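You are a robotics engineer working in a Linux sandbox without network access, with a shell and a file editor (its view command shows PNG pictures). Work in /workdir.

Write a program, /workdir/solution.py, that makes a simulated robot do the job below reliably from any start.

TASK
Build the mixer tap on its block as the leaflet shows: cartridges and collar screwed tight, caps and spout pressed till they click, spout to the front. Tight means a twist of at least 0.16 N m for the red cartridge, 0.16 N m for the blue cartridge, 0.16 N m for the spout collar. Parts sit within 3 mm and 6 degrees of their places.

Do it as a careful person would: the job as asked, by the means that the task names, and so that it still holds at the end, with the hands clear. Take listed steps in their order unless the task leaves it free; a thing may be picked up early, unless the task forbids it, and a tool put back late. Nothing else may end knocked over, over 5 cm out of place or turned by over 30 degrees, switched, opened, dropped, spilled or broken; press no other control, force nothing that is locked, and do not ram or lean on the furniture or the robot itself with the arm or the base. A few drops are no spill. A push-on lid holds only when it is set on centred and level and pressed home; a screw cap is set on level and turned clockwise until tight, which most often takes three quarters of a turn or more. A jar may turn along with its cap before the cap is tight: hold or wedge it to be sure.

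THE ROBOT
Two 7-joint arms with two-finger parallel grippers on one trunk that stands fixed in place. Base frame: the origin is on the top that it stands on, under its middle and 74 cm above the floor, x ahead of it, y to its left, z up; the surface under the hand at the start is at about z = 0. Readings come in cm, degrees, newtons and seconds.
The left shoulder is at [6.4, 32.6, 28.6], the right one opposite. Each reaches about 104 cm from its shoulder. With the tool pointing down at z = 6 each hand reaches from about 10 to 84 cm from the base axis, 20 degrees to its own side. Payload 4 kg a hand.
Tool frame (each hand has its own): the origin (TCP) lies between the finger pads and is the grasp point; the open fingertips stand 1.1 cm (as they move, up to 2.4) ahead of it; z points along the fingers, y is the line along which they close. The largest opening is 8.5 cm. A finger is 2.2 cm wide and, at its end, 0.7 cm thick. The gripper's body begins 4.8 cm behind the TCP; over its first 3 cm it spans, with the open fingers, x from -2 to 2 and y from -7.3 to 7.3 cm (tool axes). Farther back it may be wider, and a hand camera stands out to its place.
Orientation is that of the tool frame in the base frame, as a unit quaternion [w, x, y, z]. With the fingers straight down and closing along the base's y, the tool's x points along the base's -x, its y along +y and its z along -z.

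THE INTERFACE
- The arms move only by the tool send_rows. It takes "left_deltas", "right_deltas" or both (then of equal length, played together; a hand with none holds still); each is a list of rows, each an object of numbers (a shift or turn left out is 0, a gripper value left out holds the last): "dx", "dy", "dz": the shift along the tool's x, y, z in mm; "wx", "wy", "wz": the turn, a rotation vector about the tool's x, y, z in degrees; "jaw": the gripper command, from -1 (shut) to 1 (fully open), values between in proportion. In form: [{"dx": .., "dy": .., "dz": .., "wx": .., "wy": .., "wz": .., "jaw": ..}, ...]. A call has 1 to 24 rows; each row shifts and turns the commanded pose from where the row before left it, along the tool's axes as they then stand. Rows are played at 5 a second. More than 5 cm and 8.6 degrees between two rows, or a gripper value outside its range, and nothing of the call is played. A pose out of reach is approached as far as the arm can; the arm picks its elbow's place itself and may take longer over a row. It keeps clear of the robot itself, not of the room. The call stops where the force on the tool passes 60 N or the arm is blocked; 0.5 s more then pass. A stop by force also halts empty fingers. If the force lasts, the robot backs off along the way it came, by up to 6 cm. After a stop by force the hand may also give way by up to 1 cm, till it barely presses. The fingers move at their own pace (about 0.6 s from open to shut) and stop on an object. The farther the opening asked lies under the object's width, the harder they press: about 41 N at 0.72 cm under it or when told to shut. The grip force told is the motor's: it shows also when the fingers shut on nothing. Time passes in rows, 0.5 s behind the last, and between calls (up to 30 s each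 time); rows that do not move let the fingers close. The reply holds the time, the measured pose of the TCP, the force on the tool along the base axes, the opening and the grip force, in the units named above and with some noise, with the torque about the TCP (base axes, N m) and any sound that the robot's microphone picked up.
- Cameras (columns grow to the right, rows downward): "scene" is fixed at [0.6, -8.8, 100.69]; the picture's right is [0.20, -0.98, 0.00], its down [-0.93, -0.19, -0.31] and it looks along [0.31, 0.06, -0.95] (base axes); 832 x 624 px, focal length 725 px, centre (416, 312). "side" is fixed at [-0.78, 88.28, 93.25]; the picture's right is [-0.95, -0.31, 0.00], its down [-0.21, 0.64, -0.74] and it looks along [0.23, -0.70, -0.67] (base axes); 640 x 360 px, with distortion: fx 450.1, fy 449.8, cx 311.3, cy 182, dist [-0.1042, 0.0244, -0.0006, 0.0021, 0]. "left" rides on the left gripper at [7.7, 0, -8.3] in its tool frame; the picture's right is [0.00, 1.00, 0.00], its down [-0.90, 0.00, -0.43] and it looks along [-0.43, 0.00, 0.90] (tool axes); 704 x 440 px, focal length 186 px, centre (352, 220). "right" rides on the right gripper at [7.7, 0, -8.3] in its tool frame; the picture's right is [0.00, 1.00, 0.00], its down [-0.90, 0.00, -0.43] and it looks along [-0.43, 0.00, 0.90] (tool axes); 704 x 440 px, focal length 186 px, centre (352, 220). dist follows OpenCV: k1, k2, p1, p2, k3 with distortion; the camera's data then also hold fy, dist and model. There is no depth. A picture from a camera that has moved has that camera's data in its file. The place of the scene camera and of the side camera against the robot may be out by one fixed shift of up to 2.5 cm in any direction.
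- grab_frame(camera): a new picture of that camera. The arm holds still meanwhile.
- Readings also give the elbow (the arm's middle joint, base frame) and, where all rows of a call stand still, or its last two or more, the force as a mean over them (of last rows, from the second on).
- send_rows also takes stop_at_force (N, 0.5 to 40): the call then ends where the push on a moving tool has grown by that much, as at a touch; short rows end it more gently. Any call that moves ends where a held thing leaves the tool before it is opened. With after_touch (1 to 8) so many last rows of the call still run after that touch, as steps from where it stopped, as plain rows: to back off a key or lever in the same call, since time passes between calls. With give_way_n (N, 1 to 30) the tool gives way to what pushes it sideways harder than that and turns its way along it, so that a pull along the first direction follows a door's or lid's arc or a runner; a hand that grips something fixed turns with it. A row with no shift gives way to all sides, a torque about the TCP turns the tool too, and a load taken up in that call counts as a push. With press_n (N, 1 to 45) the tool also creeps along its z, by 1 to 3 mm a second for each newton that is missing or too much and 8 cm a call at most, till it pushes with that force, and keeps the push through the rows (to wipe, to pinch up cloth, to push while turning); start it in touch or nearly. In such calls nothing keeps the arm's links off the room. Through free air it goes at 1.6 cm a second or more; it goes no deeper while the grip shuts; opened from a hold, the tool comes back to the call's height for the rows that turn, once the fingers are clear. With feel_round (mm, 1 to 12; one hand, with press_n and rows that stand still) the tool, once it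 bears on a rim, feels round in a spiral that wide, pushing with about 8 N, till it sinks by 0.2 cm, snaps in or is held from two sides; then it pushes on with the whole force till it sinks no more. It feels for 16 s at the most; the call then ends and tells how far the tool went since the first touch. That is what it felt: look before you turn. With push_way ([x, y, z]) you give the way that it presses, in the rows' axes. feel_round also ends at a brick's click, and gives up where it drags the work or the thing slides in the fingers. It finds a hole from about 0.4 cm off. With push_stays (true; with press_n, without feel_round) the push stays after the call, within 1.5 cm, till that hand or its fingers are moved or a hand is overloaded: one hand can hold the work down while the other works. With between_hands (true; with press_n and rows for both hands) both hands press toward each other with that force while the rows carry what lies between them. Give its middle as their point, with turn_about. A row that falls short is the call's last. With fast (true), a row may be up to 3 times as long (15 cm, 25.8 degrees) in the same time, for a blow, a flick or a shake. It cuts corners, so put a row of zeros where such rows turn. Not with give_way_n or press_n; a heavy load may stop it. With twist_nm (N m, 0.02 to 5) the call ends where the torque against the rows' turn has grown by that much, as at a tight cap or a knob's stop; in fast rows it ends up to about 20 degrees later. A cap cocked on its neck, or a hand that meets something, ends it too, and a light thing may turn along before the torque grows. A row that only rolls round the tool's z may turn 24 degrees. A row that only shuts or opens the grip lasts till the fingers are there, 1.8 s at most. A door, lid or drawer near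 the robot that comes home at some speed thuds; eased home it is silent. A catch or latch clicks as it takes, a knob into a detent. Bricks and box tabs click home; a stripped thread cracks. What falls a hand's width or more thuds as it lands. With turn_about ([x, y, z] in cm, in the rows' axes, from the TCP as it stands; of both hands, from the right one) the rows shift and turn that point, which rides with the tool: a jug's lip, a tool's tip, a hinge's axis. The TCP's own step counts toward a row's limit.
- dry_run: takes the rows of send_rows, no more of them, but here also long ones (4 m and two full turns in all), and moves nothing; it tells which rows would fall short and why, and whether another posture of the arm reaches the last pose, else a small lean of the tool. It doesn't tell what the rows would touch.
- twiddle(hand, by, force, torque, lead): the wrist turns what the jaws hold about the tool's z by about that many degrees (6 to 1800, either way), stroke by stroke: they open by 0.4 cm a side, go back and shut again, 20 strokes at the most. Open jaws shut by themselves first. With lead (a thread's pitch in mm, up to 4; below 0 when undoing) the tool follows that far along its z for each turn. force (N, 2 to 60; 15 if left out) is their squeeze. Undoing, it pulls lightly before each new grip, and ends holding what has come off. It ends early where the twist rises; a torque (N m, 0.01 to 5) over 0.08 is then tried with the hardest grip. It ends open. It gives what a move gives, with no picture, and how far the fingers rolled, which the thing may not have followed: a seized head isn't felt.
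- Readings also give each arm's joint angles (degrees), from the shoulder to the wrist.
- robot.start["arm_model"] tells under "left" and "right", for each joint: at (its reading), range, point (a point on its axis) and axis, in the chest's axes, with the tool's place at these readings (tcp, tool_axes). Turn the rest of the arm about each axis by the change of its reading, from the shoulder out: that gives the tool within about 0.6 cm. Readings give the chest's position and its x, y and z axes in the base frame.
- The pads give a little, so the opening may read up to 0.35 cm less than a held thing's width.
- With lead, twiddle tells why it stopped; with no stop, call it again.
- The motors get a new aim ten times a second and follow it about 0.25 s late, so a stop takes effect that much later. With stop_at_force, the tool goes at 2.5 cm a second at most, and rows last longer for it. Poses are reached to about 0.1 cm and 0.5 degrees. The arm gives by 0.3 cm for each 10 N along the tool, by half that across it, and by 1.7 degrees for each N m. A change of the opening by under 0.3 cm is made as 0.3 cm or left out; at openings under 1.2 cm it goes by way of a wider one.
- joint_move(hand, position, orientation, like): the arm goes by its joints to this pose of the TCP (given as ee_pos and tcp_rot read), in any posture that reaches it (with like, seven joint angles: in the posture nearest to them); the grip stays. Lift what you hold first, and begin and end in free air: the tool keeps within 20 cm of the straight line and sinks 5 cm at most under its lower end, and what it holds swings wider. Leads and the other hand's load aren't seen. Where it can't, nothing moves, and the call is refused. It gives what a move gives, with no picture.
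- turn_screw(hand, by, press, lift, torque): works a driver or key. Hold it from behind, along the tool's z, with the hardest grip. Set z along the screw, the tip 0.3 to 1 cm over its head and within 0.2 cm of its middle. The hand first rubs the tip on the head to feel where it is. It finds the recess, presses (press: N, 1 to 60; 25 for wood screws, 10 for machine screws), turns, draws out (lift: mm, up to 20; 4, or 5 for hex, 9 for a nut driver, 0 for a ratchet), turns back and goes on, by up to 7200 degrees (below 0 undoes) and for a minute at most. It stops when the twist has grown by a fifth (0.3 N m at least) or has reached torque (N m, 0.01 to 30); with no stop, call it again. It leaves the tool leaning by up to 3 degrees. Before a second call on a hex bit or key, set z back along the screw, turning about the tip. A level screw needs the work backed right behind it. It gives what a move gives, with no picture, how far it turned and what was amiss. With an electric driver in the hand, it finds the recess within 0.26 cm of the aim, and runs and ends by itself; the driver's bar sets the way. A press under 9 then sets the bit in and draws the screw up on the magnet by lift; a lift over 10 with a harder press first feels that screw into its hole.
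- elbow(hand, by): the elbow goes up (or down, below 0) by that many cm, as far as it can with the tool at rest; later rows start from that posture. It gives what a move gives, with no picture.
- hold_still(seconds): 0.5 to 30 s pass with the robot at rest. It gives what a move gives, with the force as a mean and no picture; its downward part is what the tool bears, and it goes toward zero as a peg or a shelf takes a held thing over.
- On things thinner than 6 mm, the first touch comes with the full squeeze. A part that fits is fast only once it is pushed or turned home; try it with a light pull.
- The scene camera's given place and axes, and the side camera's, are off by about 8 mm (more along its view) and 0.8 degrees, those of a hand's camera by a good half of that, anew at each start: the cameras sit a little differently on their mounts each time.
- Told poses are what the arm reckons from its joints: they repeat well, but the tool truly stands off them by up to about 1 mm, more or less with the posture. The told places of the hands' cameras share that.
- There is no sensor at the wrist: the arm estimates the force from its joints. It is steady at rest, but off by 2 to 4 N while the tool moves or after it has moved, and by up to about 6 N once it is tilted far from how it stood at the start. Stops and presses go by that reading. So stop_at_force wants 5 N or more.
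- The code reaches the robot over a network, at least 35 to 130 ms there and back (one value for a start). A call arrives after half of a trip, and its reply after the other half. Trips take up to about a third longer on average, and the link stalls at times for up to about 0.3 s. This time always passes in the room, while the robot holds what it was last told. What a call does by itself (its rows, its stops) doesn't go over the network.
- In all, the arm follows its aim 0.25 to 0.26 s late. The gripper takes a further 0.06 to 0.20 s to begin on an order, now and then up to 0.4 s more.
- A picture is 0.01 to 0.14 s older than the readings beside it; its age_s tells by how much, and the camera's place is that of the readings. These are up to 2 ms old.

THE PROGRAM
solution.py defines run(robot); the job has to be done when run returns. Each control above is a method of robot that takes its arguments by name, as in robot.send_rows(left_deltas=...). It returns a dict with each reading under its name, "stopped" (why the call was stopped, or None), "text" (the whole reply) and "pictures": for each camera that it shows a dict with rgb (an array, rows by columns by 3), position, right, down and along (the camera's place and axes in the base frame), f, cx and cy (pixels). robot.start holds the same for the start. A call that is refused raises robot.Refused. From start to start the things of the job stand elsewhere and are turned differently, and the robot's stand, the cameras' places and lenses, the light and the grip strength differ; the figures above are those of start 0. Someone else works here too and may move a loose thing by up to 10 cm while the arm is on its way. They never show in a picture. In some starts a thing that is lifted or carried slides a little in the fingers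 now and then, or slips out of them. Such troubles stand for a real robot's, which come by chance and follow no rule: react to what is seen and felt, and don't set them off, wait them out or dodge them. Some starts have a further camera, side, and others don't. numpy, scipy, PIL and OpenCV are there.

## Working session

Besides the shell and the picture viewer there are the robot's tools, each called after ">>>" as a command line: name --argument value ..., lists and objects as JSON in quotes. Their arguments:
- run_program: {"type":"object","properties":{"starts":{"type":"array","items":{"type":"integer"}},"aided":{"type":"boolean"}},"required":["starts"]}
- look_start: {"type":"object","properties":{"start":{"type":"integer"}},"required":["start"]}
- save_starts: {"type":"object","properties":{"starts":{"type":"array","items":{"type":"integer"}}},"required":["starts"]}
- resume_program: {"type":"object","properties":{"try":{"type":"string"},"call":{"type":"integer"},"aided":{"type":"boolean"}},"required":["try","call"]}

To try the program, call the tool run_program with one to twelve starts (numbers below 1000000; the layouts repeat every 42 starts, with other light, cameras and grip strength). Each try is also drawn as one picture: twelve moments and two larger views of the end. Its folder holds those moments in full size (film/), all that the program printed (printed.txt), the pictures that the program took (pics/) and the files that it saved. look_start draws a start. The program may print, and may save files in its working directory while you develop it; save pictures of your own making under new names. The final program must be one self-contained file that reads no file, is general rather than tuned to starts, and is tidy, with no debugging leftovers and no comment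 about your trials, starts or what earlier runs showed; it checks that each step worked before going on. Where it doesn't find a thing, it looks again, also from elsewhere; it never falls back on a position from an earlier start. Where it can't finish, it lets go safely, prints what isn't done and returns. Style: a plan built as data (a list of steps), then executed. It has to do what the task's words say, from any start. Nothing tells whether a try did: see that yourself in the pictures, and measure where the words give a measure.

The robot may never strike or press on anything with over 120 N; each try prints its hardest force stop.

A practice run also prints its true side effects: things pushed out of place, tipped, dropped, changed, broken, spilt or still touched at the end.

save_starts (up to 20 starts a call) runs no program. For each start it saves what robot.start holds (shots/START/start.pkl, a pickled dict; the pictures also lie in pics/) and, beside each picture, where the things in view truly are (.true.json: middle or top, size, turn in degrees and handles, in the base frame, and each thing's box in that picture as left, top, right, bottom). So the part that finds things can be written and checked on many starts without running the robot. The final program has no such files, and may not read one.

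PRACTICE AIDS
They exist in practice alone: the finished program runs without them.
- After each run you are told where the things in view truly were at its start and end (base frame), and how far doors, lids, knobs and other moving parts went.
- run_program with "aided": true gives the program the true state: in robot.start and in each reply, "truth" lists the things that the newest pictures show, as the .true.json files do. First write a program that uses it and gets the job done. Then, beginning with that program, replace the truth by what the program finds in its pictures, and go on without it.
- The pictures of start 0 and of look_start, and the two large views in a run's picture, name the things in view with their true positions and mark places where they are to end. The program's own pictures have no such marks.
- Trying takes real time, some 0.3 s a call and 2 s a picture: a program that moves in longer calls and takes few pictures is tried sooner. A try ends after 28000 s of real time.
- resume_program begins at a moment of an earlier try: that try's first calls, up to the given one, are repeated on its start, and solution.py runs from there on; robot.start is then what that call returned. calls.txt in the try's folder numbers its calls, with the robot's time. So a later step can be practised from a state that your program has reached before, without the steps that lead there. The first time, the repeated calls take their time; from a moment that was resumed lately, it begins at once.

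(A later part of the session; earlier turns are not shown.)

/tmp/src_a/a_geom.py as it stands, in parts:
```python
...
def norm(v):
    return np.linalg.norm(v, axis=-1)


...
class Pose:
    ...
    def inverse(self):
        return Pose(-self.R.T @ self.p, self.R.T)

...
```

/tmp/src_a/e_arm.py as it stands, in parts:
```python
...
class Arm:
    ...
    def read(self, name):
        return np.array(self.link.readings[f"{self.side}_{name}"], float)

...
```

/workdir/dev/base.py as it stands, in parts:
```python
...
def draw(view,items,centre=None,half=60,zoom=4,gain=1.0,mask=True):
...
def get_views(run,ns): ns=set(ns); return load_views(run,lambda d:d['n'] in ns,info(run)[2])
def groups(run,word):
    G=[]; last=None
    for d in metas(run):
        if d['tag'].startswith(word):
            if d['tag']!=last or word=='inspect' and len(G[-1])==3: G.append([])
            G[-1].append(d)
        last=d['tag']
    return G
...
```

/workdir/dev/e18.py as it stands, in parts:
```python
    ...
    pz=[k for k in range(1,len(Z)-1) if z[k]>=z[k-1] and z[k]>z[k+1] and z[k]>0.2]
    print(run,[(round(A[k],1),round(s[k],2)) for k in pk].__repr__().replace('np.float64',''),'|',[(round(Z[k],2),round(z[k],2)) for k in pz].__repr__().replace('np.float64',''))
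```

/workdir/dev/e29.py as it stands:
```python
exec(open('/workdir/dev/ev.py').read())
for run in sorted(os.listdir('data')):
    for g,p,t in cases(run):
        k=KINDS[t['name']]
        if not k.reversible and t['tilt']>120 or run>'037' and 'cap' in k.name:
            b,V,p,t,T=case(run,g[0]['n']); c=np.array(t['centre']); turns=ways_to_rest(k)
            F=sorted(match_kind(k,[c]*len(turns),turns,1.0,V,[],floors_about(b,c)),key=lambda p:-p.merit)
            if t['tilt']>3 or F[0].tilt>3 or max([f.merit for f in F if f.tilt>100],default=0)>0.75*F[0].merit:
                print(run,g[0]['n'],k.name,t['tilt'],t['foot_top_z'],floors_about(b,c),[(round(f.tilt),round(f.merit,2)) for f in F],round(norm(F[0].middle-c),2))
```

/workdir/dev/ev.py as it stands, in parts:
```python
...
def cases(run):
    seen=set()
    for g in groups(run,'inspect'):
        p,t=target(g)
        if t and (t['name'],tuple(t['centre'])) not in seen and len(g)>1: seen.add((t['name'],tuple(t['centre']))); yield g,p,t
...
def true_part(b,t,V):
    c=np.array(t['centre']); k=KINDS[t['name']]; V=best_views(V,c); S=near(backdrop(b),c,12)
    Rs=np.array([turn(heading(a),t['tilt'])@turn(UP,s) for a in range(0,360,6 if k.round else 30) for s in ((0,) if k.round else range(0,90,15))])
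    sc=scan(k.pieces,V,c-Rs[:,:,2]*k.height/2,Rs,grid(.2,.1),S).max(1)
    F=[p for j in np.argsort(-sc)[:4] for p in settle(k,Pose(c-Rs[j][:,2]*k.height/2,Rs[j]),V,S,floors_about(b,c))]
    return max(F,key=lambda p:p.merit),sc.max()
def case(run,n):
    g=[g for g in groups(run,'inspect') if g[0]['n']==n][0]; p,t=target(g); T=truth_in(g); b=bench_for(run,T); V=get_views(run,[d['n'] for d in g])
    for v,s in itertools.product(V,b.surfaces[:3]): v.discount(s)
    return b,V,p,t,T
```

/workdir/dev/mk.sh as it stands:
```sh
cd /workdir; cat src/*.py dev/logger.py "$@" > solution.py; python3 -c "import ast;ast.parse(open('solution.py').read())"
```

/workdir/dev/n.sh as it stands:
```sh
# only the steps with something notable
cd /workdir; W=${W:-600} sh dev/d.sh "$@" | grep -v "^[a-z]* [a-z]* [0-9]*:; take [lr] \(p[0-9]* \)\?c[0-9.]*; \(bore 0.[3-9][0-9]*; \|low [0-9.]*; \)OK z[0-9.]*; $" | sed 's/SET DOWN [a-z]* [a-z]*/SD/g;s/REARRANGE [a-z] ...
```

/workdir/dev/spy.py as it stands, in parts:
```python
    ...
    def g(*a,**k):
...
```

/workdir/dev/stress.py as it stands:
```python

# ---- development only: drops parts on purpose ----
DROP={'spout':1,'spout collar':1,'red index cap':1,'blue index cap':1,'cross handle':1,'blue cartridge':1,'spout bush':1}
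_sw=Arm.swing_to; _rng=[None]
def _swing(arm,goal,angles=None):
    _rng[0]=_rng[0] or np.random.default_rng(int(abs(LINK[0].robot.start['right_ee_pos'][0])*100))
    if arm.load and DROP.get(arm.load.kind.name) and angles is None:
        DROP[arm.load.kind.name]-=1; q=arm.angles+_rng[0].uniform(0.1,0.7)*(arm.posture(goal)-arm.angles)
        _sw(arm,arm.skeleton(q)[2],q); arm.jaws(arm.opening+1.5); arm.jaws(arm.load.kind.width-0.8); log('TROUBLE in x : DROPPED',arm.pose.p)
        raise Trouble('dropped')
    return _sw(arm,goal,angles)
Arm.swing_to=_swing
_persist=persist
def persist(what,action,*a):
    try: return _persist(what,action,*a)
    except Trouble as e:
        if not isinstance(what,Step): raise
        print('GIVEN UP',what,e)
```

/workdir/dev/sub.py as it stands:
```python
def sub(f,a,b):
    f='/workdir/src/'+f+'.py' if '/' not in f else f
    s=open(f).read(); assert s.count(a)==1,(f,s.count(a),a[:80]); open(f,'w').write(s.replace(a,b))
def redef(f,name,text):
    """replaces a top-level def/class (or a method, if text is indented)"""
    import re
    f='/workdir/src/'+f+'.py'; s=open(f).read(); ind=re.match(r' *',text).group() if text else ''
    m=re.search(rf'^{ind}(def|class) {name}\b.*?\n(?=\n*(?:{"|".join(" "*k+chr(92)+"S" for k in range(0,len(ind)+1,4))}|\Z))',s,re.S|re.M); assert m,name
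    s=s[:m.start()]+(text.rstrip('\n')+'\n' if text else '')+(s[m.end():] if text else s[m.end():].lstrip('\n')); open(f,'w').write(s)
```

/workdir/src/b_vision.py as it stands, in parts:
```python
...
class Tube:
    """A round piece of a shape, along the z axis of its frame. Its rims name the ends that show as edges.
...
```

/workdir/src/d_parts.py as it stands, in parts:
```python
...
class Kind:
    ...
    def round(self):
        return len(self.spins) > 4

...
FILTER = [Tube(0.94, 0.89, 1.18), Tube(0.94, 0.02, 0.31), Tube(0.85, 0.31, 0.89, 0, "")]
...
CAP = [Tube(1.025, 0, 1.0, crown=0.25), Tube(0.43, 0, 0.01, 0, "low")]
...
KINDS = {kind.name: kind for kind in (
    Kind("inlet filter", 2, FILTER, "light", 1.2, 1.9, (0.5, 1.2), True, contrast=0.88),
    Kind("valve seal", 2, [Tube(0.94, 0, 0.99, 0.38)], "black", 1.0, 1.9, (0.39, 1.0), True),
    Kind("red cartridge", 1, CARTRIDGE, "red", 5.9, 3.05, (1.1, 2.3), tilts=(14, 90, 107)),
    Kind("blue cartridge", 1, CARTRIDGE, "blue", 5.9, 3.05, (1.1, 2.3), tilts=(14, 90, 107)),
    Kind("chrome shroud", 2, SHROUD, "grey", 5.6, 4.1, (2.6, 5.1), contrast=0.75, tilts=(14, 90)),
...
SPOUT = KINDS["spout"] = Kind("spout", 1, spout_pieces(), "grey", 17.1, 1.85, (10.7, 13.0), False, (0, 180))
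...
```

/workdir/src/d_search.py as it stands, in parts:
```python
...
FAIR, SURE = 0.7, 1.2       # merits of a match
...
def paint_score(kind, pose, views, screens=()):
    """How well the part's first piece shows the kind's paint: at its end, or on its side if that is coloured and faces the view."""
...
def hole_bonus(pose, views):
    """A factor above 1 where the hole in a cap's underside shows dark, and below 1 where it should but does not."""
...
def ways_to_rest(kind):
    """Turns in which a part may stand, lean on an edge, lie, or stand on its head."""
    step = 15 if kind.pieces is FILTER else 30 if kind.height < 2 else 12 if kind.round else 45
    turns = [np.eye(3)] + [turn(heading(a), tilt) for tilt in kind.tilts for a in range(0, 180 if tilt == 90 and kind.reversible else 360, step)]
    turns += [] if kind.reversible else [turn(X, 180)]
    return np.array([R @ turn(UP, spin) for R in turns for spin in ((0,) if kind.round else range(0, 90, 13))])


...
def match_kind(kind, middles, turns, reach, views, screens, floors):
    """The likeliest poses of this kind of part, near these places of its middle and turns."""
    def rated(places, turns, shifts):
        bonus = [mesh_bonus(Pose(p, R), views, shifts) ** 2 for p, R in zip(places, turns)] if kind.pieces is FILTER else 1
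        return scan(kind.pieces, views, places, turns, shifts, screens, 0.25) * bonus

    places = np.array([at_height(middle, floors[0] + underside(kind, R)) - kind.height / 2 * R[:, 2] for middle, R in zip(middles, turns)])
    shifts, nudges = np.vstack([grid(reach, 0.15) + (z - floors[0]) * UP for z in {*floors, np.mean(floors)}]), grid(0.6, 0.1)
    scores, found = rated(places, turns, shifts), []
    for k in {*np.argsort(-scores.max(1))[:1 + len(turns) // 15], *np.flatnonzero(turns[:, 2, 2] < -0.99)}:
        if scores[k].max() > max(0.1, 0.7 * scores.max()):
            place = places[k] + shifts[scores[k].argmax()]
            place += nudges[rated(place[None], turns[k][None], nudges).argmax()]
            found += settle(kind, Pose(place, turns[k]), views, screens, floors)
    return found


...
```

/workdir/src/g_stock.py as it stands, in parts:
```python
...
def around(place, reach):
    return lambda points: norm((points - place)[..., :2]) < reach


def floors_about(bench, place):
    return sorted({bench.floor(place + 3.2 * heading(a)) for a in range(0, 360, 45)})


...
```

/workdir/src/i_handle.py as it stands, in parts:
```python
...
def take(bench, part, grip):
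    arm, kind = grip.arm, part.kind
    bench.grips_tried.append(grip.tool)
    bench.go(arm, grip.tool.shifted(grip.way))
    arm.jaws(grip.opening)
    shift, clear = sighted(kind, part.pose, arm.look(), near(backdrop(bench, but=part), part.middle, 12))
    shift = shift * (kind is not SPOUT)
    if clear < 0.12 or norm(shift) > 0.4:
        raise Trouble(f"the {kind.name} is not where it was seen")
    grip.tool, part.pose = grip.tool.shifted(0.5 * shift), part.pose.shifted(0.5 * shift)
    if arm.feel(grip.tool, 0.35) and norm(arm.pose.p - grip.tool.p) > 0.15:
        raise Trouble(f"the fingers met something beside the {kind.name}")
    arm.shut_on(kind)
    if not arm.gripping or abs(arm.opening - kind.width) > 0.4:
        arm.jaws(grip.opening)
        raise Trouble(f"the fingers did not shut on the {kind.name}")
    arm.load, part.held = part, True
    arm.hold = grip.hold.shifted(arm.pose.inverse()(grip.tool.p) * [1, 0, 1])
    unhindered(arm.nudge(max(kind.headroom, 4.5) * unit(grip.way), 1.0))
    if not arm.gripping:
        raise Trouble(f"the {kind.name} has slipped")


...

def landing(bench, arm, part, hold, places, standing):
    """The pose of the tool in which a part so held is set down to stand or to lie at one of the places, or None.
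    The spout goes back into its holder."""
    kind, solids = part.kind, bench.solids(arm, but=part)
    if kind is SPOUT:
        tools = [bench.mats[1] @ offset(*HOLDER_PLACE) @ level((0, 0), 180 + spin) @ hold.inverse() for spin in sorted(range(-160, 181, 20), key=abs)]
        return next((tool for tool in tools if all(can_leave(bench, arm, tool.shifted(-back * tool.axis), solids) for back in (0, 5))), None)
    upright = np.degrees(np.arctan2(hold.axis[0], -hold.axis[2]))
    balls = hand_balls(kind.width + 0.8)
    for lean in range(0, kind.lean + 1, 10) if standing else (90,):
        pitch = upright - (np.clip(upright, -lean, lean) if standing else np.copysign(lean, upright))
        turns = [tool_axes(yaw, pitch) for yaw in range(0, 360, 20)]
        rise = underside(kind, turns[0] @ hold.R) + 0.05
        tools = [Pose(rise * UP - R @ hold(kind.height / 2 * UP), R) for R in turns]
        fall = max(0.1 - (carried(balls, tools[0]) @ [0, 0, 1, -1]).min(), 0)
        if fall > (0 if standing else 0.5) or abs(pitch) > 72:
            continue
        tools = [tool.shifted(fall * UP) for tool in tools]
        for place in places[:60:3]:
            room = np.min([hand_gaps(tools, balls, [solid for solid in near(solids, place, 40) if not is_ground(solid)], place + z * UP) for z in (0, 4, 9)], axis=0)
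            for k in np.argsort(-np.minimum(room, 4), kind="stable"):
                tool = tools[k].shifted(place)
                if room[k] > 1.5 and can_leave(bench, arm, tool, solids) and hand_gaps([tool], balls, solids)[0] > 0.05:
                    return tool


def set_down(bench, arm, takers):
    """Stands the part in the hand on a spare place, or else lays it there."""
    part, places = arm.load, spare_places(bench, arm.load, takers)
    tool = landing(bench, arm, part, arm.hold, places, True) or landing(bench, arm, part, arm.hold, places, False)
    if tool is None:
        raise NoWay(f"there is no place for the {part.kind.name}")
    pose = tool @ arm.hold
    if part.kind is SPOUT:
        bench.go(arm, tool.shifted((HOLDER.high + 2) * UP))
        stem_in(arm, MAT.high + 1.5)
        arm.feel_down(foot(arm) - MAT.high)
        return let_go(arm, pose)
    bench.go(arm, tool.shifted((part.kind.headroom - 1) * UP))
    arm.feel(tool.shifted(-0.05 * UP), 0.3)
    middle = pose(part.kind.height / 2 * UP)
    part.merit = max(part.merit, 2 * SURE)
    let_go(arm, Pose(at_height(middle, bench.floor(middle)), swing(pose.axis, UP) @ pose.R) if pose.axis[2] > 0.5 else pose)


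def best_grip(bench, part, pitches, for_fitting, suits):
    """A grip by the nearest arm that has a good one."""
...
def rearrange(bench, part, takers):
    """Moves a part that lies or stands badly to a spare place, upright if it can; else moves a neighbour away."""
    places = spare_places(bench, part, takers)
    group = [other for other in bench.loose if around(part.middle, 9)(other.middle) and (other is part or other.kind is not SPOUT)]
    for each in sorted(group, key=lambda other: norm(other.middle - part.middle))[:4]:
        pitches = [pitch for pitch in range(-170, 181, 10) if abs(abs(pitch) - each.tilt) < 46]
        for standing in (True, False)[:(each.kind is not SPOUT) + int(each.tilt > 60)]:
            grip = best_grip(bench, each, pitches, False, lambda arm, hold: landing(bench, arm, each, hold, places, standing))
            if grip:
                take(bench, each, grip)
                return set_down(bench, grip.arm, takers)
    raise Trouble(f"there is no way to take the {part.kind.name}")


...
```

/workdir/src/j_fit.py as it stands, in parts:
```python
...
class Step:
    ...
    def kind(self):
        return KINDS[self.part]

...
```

```bash
cd /workdir && W=700 sh dev/n.sh 039_start42 039_start53 039_start44 | sed 's/EXTRA(/X(/g' | awk '!s[substr($0,1,12) substr($0,length($0)-50)]++' | cut -c1-520 | head -50
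```

```text
== 039_start42
stock 82 sea1.0 OFF(e0.36 tilt 14/0); SURVEYED spout [ 41.38 -42.35 1. ] 1.59 179 39s; 
cartridge blue 153:; take l c0.2; FITTED blue cartridge (put down) (array([0.02, 0.11, 0.03]), 0); SD; 104 l send_ t 232.7 [33.08, -17.76, 14.1] F [-1.0, -1.8, 0.1] Tz -0.06 o 4.52 0 heard: thud; !! DROPPED [ 33.08 -17.76 14.09]; !! dropped; 
cartridge blue 233:; LOOK AROUND [ 33.08 -17.76 14.09]; stock 119 car1.7 OFF(e0.27 tilt 0/0); stock 125 car1.6 OFF(e0.25 tilt 0/0); take r c0.2; FITTED blue cartridge (put down) (array([ 0.06, 0.03, -0.13]), 0); SD; 
cap red 323:; take r c0.1; FITTED red index cap (put down) (array([-0.02, 0.04, -0.03]), 1); SD cap; !! DROPPED [40.1 15.9 12.9]; !! dropped; 
cap red 375:; LOOK AROUND [40.1 15.9 12.9]; stock 177 cap*1.5 OFF(e0.09 tilt 0/180); stock 184 MISS(blue cartridge) MISS(blue cartridge t90); RE cap; take r t180 p40 c6.3; SD cap; 203 REFUSED joint_move was refused: it found no way there; nothing moved {'position': [41.98, -8.2, 14.51], 'like': [59.72, 24.74, 10.95, 116.96, 36.47, 33.97, 84.63], 'orientation': [0.22, 0.13, 0.97, -0.04]} [74.4, 15.5, 21.9, 129.2, 131.1, 4.0, 36.3]; 204 REFUSED joint_move was refused: it found no way there; nothing moved {'position':
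cap blue 649:; stock 287 fil1.3 OFF(e0.22 tilt 14/0) cap1.7 OFF(e0.18 tilt 10/0); RE cap; take r p20 c1.5; SD cap; 301 r send_ t 721.3 [40.36, -27.95, 24.19] F [-1.0, 0.3, -0.3] Tz 0.14 o 3.6 0 heard: thud; !! DROPPED [ 40.36 -27.95 24.19]; !! dropped; 
cap blue 722:; LOOK AROUND [ 40.36 -27.95 24.19]; stock 315 MISS(blue index cap t180) X(inlet filter 1.1 [ 39. -41. 2.]); stock 353 X(chrome shroud 0.7 [ 21. -17. 2.]); RESURVEY 1; stock 400 MISS(chrome shroud) MISS(cross handle) cap*1.3 OFF(e0.15 tilt 0/180) MISS(spout collar) X(chrome shroud 1.3 [44. 16. 3.]) X(cross handle 0.7 [ 39. -12. 3.]); stock 412 cap*1.4 OFF(e0.09 tilt 0/180); RE cap; take r c0.1; SD; stock 448 cap*1.2 OFF(e0.07 tilt 0/180) X(inlet filter 0.8 [ 39. -47. 1.]); RE cap; take r t20 p19 c1.7; 
cap blue 1111:; stock 475 X(inlet filter 0.8 [ 39. -46. 2.]); RE cap; take r t90 p40 c2.1; !! the inlet filter is not where it was seen; 
cap blue 1205:; stock 499 cap*1.4 OFF(e0.07 tilt 0/180); RE cap; !! there is no way to take the blue index cap; 
cap blue 1227:; stock 510 cap*1.4 OFF(e0.08 tilt 0/180); RE cap; !! there is no way to take the blue index cap; 
cap blue 1261:; stock 526 cap*1.3 OFF(e0.09 tilt 0/180); RE cap; !! there is no way to take the blue index cap; 
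cap blue 1299:; stock 543 cap*1.4 OFF(e0.08 tilt 0/180); RE cap; !! there is no way to take the blue index cap; 
cap blue 1331:; stock 559 cap*1.4 OFF(e0.06 tilt 0/180); RE cap; !! there is no way to take the blue index cap; 
cap blue 1356:; stock 571 cap*1.4 OFF(e0.07 tilt 0/180); RE cap; !! there is no way to take the blue index cap; 
cap blue 1380:; stock 584 cap*1.4 OFF(e0.07 tilt 0/180); RE cap; !! there is no way to take the blue index cap; 
collar spout 1532:; stock 673 X(spout collar 1.4 [28. 52. 2.]); LOOK AROUND [27.77 52.24 1.92]; stock 681 X(spout collar 1.4 [28. 52. 2.]); take l c0.1; HAND [-0.11, -0.05, 0.13, 0.0]; low 5.99; OK z6.4; 
spout spout 1755:; spout [ 41.4 -42.32 1. ] 0.0 180.0 1.1; take r c0.1; !! DROPPED [ 41.36 -35.45 22.75]; !! dropped; 
spout spout 1792:; LOOK AROUND [ 41.36 -35.45 22.75]; stock 785 cap*1.4 OFF(e0.15 tilt 0/180); !! the spout is not to be seen; END t 1978.4 cpu 495; 
== 039_start53
stock 79 sea*1.2 OFF(e0.43 tilt 83/90) MISS(cross handle t15); SURVEYED spout [ 41.59 -40.65 1. ] 1.54 179 24s; 
cartridge blue 145:; take l c0.5; FITTED blue cartridge (put down) (array([-0.02, -0. , 0.03]), 0); SD; !! DROPPED [ 36.99 -15.59 13.8 ]; !! dropped; 
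cartridge blue 212:; LOOK AROUND [ 36.99 -15.59 13.8 ]; stock 115 car1.4 OFF(e0.25 tilt 0/0); stock 121 car1.3 OFF(e0.25 tilt 0/0); take r c0.2; FITTED blue cartridge (put down) (array([ 0.04, -0.01, -0.18]), 0); SD; 
cap red 279:; take r c0.1; FITTED red index cap (put down) (array([0.04, 0.07, 0.03]), 0); SD cap; 158 r send_ t 331.5 [23.58, 24.04, 12.97] F [0.8, 0.8, 0.7] Tz 0.02 o 3.55 0 heard: thud; !! DROPPED [23.58 24.04 12.97]; !! dropped; 
cap red 332:; LOOK AROUND [23.58 24.04 12.97]; stock 172 sea*1.5 OFF(e0.21 tilt 81/90); take r c0.1; FITTED red index cap (put down) (array([-0.02, 0.04, -0.06]), 0); SD cap; 
cap blue 410:; RE cap; take r p20 c1.5; SD cap; 219 r send_ t 476.6 [39.05, -22.35, 23.76] F [0.0, -1.6, -0.8] Tz -0.01 o 3.6 0 heard: thud; !! DROPPED [ 39.04 -22.35 23.76]; !! dropped; 
cap blue 478:; LOOK AROUND [ 39.04 -22.35 23.76]; stock 239 cap*0.8 OFF(e0.07 tilt 35/89); RE cap; take r t28 p8 c0.9; SD cap; stock 269 cap*0.9 OFF(e0.36 tilt 0/89); take l c0.1; !! the fingers did not shut on the blue index cap; 
cap blue 588:; stock 285 cap*0.9 OFF(e0.36 tilt 0/89); RE cap; take l t28 p28 c0.4; SD cap; RE cap; take r t180 p40 c6.3; SD cap; stock 350 cap*1.7 OFF(e0.13 tilt 0/180); RE cap; take l t180 p40 c6.4; SD cap; RE cap; take r t90 p40 c2.1; SD cap; 398 REFUSED joint_move was refused: it found no way there; nothing moved {'position': [32.2, 5.74, 12.91], 'like': [70.51, 45.26, -0.0, 80.76, 23.1, 75.72, -140.61], 'orientation': [0.13, 0.84, -0.48, 0.22]} [85.9, 32.7, 8.8, 118.2, 76.5, 30.3, 50.4]; take l c0.2; FITTED bl
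spout spout 1259:; spout [ 41.6 -40.61 1. ] 0.0 180.3 1.28; take r c0.1; !! DROPPED [ 39.89 -24.96 22.89]; !! dropped; 
spout spout 1296:; LOOK AROUND [ 39.89 -24.96 22.89]; spout [ 38.09 -29.32 1.56] 87.7 94.9 1.18; REARRANGE spout; take r p10 c0.5; SD; spout [ 38.29 -29.42 1.28] 90.1 96.5 1.11; REARRANGE spout; take l c1.0; !! the inlet filter is not where it was seen; 
spout spout 1466:; spout [ 38.8 -29.07 1.96] 91.3 96.8 0.97; REARRANGE spout; take l c1.8; !! the inlet filter is not where it was seen; 
spout spout 1543:; spout [ 38.53 -28.92 1.21] 89.5 98.8 0.99; REARRANGE spout; take l c1.5; !! the inlet filter is not where it was seen; 
spout spout 1619:; spout [ 38.14 -29.36 1.48] 87.2 94.8 1.23; REARRANGE spout; take l c2.1; !! the inlet filter is not where it was seen; 
spout spout 1695:; spout [ 38.23 -29.44 1.43] 91.3 96.4 1.12; REARRANGE spout; take l c2.2; !! the inlet filter is not where it was seen; 
spout spout 1773:; spout [ 38.14 -29.31 1.59] 88.0 95.0 1.23; REARRANGE spout; take l c2.6; !! the inlet filter is not where it was seen; 
spout spout 1850:; spout [ 38.05 -29.47 1.39] 87.2 94.6 1.15; REARRANGE spout; take l c2.7; !! the inlet filter is not where it was seen; 
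spout spout 2001:; spout [ 37.49 -30.5 1.21] 87.6 89.2 1.07; REARRANGE spout; take l p40 c2.7; !! the inlet filter is not where it was seen; END t 2089.4 cpu 477; 
== 039_start44
SURVEYED spout [ 40.8 -51.73 1. ] 1.86 180 14s; 
cartridge blue 148:; RE; take r p10 c0.5; SD; 90 r send_ t 191.6 [31.82, -35.44, 13.65] F [0.7, 0.8, 1.0] Tz 0.1 o 4.51 0 heard: thud; !! DROPPED [ 31.81 -35.44 13.65]; !! dropped; 
cartridge blue 192:; LOOK AROUND [ 31.81 -35.44 13.65]; RE; take r t90 p28 c5.4; SD; take r c0.3; FITTED blue cartridge (put down) (array([-0.13, -0.01, -0.06]), 0); SD; 
cap red 330:; take r c0.1; !! the red index cap is not where it was seen; 
cap red 366:; LOOK AROUND [23.05 18.9 1.65]; take l c0.2; FITTED red index cap (put down) (array([-0.02, 0.03, -0.09]), 0); SD cap; !! DROPPED [33.68 15.83 13.09]; !! dropped; 
cap red 436:; LOOK AROUND [33.68 15.83 13.09]; take l c0.4; FITTED red index cap (put down) (array([-0.01, 0.02, -0.03]), 0); SD cap; 
cap blue 489:; RE cap; take r p10 c0.5; SD cap; 259 r send_ t 527.3 [33.34, -40.77, 24.21] F [-0.3, 0.7, 0.5] Tz 0.19 o 3.55 0 heard: thud; !! DROPPED [ 33.34 -40.77 24.2 ]; !! dropped; 
cap blue 528:; LOOK AROUND [ 33.34 -40.77 24.2 ]; take r c0.2; FITTED blue index cap (put down) (array([ 0.01, -0.03, -0.04]), 0); SD cap; 
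spout spout 864:; spout [ 40.78 -51.75 1. ] 0.0 179.8 1.04; take r c0.2; !! DROPPED [ 40.87 -37.4 23.22]; !! dropped; 
spout spout 900:; LOOK AROUND [ 40.87 -37.4 23.22]; spout [ 43.56 -41.92 1.55] 90.0 157.9 0.95; REARRANGE spout; take r c0.3; SD; spout [ 43.52 -41.94 2.13] 90.2 158.4 0.99; REARRANGE spout; take r c1.6; SD; spout [ 43.45 -41.8 1.8 ] 89.9 158.8 0.94; REARRANGE spout; !! there is no way to take the spout; 
spout spout 1505:; spout [ 43.48 -41.76 1.83] 89.6 159.0 0.91; REARRANGE spout; !! there is no way to take the spout; END t 1576.0 cpu 402; 
```

```bash
cd /workdir && grep -n "^20[0-9] " runs/039_start42/log.txt | cut -c1-250; grep -n "def swing_to" -A24 src/e_arm.py; cat > /tmp/v.py <<'EOF'
exec(open('/workdir/dev/ev.py').read())
ims=[]
for run in ('039_start42','039_start53','039_start44'):
    G=groups(run,'spout'); g=G[1]; print(run,[len(x) for x in G][:4]); V=get_views(run,[d['n'] for d in g[3:6]])
    ims.append(np.hstack([cv2.resize(np.clip(v.rgb[:330,60:644,::-1]*1.2,0,255).astype(np.uint8),(500,282)) for v in V]))
b,V,p,t,T=case('039_start53',[g[0]['n'] for g in groups('039_start53','inspect') if g[-1]['n']==269][0]); q,s=true_part(b,t,V); print(t,q.merit,q.tilt,q.middle,s,paint_score(q.kind,q.pose,V),hole_bonus(q.pose,V),floors_about(b,q.middle))
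ims.append(np.hstack([draw(v,[(q.kind.pieces,q.pose)]*k,q.middle,25,5,1.3,False) for v in V for k in (0,1)]))
cv2.imwrite('dev/out/a.png',np.vstack(ims))
EOF
python3 /tmp/v.py | cut -c1-400
```

```text
233:200 r send_  t 475.2 [37.11, 4.79, 2.85] F [1.2, 2.2, 0.4] Tz -0.09 o 2.07 32 
234:201 r send_  t 476.9 [37.09, 4.74, 7.31] F [1.0, -0.3, -0.3] Tz -0.02 o 2.07 32 
236:202 r send_  t 478.6 [37.12, 4.87, 20.04] F [2.1, 0.8, -0.9] Tz 0.01 o 2.07 32 
237:203 REFUSED joint_move was refused: it found no way there; nothing moved {'position': [41.98, -8.2, 14.51], 'like': [59.72, 24.74, 10.95, 116.96, 36.47, 33.97, 84.63], 'orientation': [0.22, 0.13, 0.97, -0.04]} [74.4, 15.5, 21.9, 129.2, 131.1, 4.0
238:204 REFUSED joint_move was refused: it found no way there; nothing moved {'position': [45.62, -0.5, 20.5], 'like': [67.06, 20.12, 16.42, 123.08, 83.79, 18.99, 60.46], 'orientation': [0.36, -0.09, 0.93, 0.06]} [74.4, 15.5, 21.9, 129.2, 131.1, 4.0,
239:205 r joint  t 480.8 [42.24, 3.25, 21.26] F [0.3, 2.8, 0.7] Tz -0.22 o 2.07 32 q [ 68  17  17 127 108  12  48] 
240:206 r joint  t 482.7 [45.63, -0.49, 20.46] F [1.2, 1.0, 0.1] Tz -0.19 o 2.07 33 q [ 66  20  16 124  86  19  59] 
241:207 r joint  t 485.9 [41.97, -8.16, 14.51] F [-1.6, 2.7, -1.7] Tz -0.23 o 2.07 33 q [ 58  24   9 117  38  34  83] 
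242:208 r joint  t 491.4 [19.1, 13.48, 19.94] F [0.8, 0.7, 0.0] Tz 0.26 o 2.07 32 q [ 42  34  -4 105 -57  62 132] 
243:209 r send_  t 493.6 [19.14, 13.59, 4.91] F [1.2, 1.2, -0.2] Tz 0.17 o 2.07 31 
98:    def swing_to(self, goal, angles=None):
99-        """Goes by the joints, to end near these angles or else with the elbow on top. A wide swing, which the robot
100-        would cut short, is made in parts, and so is one that it refuses."""
101-        angles = self.posture(goal) if angles is None else angles
102-        midway = (self.angles + angles) / 2
103-        between = self.skeleton(midway)[2]
104-        if norm(between.p - (self.pose.p + goal.p) / 2) < 11:
105-            try:
106-                return self.finish(self.link.call("joint_move", hand=self.side, position=goal.p.tolist(), like=(angles * self.signs).tolist(),
107-                                                  orientation=np.roll(Rotation.from_matrix(goal.R).as_quat(), 1).tolist()), goal)
108-            except NoWay:
109-                if np.abs(angles - self.angles).max() < 20:
110-                    raise
111-        unhindered(self.swing_to(between, midway))
112-        return self.swing_to(goal, angles)
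113-
114-    def rows(self, poses):
115-        rows = []
116-        for a, b in zip([self.aim, *poses], poses):
117-            step = a.inverse() @ b
118-            values = (*(10 * step.p), *np.degrees(cv2.Rodrigues(step.R)[0].ravel()))
119-            rows.append(dict(zip(("dx", "dy", "dz", "wx", "wy", "wz"), map(float, values))))
120-        return rows
121-
122-    def line(self, goal, step=4.5):
039_start42 [3, 27]
039_start53 [3, 9, 9, 9]
039_start44 [3, 9, 9, 81]
{'name': 'blue index cap', 'centre': [32.7, 10.8, 1.0], 'size': [2.1, 2.1, 1.3], 'yaw': -71.0, 'tilt': 89, 'foot_top_z': [-0.4, 2.5]} 1.6135322619771337 90.00000000000023 [32.7  10.73  1.03] 0.44761667977938185 0.8938219813239415 1.1142762575207916 [0.0]
```

View /workdir/dev/out/a.png

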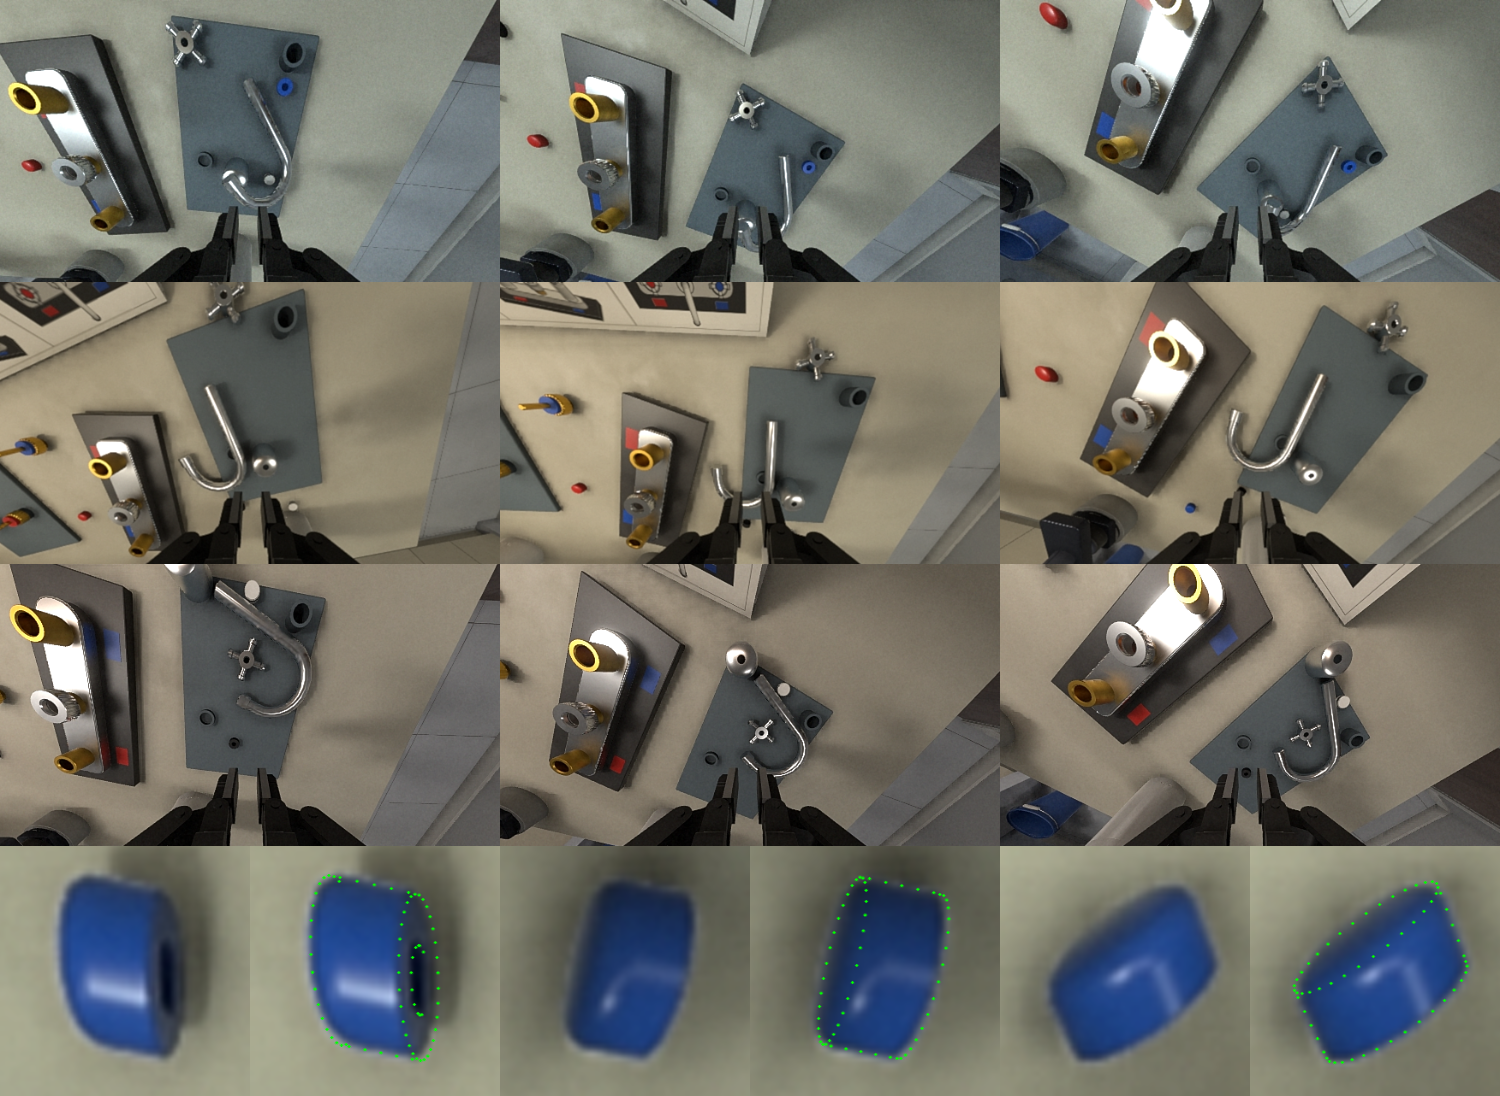

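```bash
cd /workdir && cat > /tmp/p.py <<'EOF'
exec(open('/workdir/dev/sub.py').read())
sub('d_search','''    for k in {*np.argsort(-scores.max(1))[:1 + len(turns) // 15], *np.flatnonzero(turns[:, 2, 2] < -0.99)}:''',
'''    order = np.argsort(-scores.max(1))
    _, best_by_tilt = np.unique(turns[order, 2, 2].round(), return_index=True)
    for k in {*order[:1 + len(turns) // 18], *order[best_by_tilt]}:''')
sub('d_search','step = 15 if kind.pieces is FILTER else','step = 15 if kind.pieces is FILTER or kind.pieces is CAP else')
sub('i_handle','''def landing(bench, arm, part, hold, places, standing):
    """The pose of the tool in which a part so held is set down to stand or to lie at one of the places, or None.''','''def landing(bench, arm, part, hold, places, tilt):
    """The pose of the tool in which a part so held is set down to rest with this tilt at one of the places, or None.''')
sub('i_handle','''    for lean in range(0, kind.lean + 1, 10) if standing else (90,):
        pitch = upright - (np.clip(upright, -lean, lean) if standing else np.copysign(lean, upright))''','''    for lean in (tilt,) if tilt else range(0, kind.lean + 1, 10):
        pitch = upright - (np.copysign(lean, upright) if tilt else np.clip(upright, -lean, lean))''')
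sub('i_handle','(0 if standing else 0.5)','(0.5 if tilt else 0)')
sub('i_handle','''    tool = landing(bench, arm, part, arm.hold, places, True) or landing(bench, arm, part, arm.hold, places, False)
''','''    tool = next(filter(None, (landing(bench, arm, part, arm.hold, places, tilt) for tilt in (0, 90, 180))), None)
''')
sub('i_handle','''        for standing in (True, False)[:(each.kind is not SPOUT) + int(each.tilt > 60)]:
            grip = best_grip(bench, each, pitches, False, lambda arm, hold: landing(bench, arm, each, hold, places, standing))''','''        for tilt in (0, 90, 180)[:sum([each.kind is not SPOUT, each.tilt > 60, each.tilt > 150])]:
            grip = best_grip(bench, each, pitches, False, lambda arm, hold: landing(bench, arm, each, hold, places, tilt))''')
sub('i_handle','''    group = [other for other in bench.loose if around(part.middle, 9)(other.middle) and (other is part or other.kind is not SPOUT)]
    for each in sorted(group, key=lambda other: norm(other.middle - part.middle))[:4]:''','''    others = [other for other in bench.loose if other is not part and other.kind is not SPOUT and other.merit > FAIR and around(part.middle, 9)(other.middle)]
    for each in [part] + sorted(others, key=lambda other: norm(other.middle - part.middle) / min(other.merit, SURE))[:3]:''')
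sub('i_handle','''    if clear < 0.12 or norm(shift) > 0.4:
''','''    if clear < 0.12 or norm(shift) > 0.4:
        part.merit = 0.0
''')
EOF
python3 /tmp/p.py; sed -i "s/print(run,g\[0\]\['n'\],k.name,t\['tilt'\],t\['foot_top_z'\],floors_about(b,c),\[(round(f.tilt),round(f.merit,2)) for f in F\]/print(run,g[0]['n'],k.name,t['tilt'],[(round(f.tilt),round(f.merit,2)) for f in F[:4]]/; s/for run in sorted(os.listdir('data'))/for run in [r for r in sorted(os.listdir('data')) if r>'037_start2']/" dev/e29.py; python3 dev/e29.py 2>&1 | sed 's/np.float64//g' | tail -30
```

```text
037_start20 650 blue index cap 90 [(90, (1.42)), (90, (1.24)), (88, (1.18)), (88, (1.06))] 0.03
037_start20 686 blue index cap 180 [(180, (2.8)), (179, (2.25)), (0, (1.76)), (27, (1.39))] 0.16
037_start20 724 blue index cap 180 [(180, (2.73)), (178, (2.21)), (0, (1.59)), (27, (1.32))] 0.05
038_start11 735 blue index cap 180 [(180, (2.38)), (179, (1.93)), (0, (1.51)), (20, (1.19))] 0.06
038_start11 905 blue index cap 180 [(180, (2.51)), (178, (2.03)), (0, (1.49)), (28, (1.18))] 0.06
038_start8 881 red index cap 180 [(180, (2.75)), (178, (2.23)), (0, (1.7)), (22, (1.47))] 0.07
038_start8 965 red index cap 180 [(180, (2.76)), (178, (2.22)), (0, (1.65)), (22, (1.47))] 0.06
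038_start84 1026 blue index cap 180 [(180, (2.4)), (178, (2.03)), (0, (1.69)), (23, (1.23))] 0.11
039_start42 179 red index cap 180 [(180, (2.46)), (177, (2.02)), (24, (1.19)), (27, (1.16))] 0.09
039_start42 220 red index cap 90 [(90, (1.43)), (90, (1.35)), (86, (1.2)), (88, (1.12))] 0.12
039_start42 279 blue index cap 0 [(10, (1.74)), (0, (1.68)), (18, (1.62)), (20, (1.55))] 0.18
039_start42 404 blue index cap 180 [(180, (2.36)), (178, (1.98)), (23, (1.2)), (27, (1.18))] 0.1
039_start53 265 blue index cap 89 [(90, (1.61)), (92, (1.33)), (90, (1.19)), (88, (1.0))] 0.08
039_start53 281 blue index cap 89 [(90, (1.34)), (87, (1.11)), (29, (1.0)), (30, (1.0))] 0.15
039_start53 377 blue index cap 90 [(90, (1.17)), (92, (1.02)), (30, (0.87)), (33, (0.84))] 0.11
```

```bash
cd /workdir && cat > dev/e32.py <<'EOF'
exec(open('/workdir/dev/ev.py').read())
W=float(sys.argv[1]); _o=Tube.outline
def _out(self,eyes,spacing):
    P,T=_o(self,eyes,spacing)
    if self.crown:
        b=self.frame.inverse(); p=b(P); e=b(eyes)[:,None]-p; top=p[...,2]>p[...,2].max(1,keepdims=True)-1e-6
        T=T*np.where(top&(e[...,2]>0)&((e[...,:2]*p[...,:2]).sum(-1)>0.15*norm(e)),W,1)[...,None]
    return P,T
Tube.outline=_out; up=[]
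for run in [r for r in sorted(os.listdir('data')) if r>'035_start5']:
    for g,p,t in cases(run):
        k=KINDS[t['name']]
        if 'cap' in k.name:
            b,V,p,t,T=case(run,g[0]['n']); c=np.array(t['centre']); turns=ways_to_rest(k)
            F=sorted(match_kind(k,[c]*len(turns),turns,1.0,V,[],floors_about(b,c)),key=lambda p:-p.merit)
            r=max([f.merit for f in F if abs(f.tilt-t['tilt'])>8],default=0)
            if t['tilt']>3 or F[0].tilt>3: print(t['tilt'],round(F[0].tilt),round(F[0].merit,2),round(r,2),round(norm(F[0].middle-c),2),end=' | ')
            else: up.append((F[0].merit,r,norm((F[0].middle-c)[:2])))
print('\nupright',len(up),np.mean(up,0),np.min(up,0),np.max(up,0))
EOF
(python3 dev/e32.py 1 > /tmp/o1 2>&1 &); python3 dev/e32.py 0.2 2>&1 | tail -3; sleep 3; tail -3 /tmp/o1
```

```text
90 90 1.44 0.69 0.03 | 180 180 2.8 1.44 0.16 | 180 180 2.73 1.37 0.05 | 180 180 2.38 1.21 0.06 | 180 180 2.51 1.39 0.06 | 180 180 2.75 1.52 0.07 | 180 180 2.76 1.52 0.06 | 180 180 2.4 1.56 0.11 | 180 180 2.46 1.25 0.09 | 90 90 1.46 0.8 0.12 | 180 180 2.36 1.21 0.1 | 0 24 1.61 1.61 0.05 | 89 90 1.71 0.83 0.08 | 89 90 1.93 1.0 0.05 | 90 90 1.1 0.77 0.11 | 
upright 48 [1.81 1.13 0.06] [1.41 0.   0.01] [2.08 1.74 0.15]
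90 90 1.42 0.72 0.03 | 180 180 2.8 1.76 0.16 | 180 180 2.73 1.59 0.05 | 180 180 2.38 1.51 0.06 | 180 180 2.51 1.49 0.06 | 180 180 2.75 1.7 0.07 | 180 180 2.76 1.65 0.06 | 180 180 2.4 1.69 0.11 | 180 180 2.46 1.19 0.09 | 90 90 1.43 0.91 0.12 | 0 10 1.74 1.74 0.18 | 180 180 2.36 1.2 0.1 | 89 90 1.61 0.86 0.08 | 89 90 1.34 1.0 0.15 | 90 90 1.17 0.87 0.11 | 
upright 48 [1.85 0.93 0.06] [1.53 0.   0.01] [2.13 1.75 0.15]
```

```bash
cd /workdir && echo "DROP.clear(); DROP['spout']=1" > dev/only.py; sh dev/mk.sh dev/spy.py dev/stress.py dev/only.py; df -h . | tail -1
```

```text
/dev/vda        252G  9.7G   72G  12% /
```

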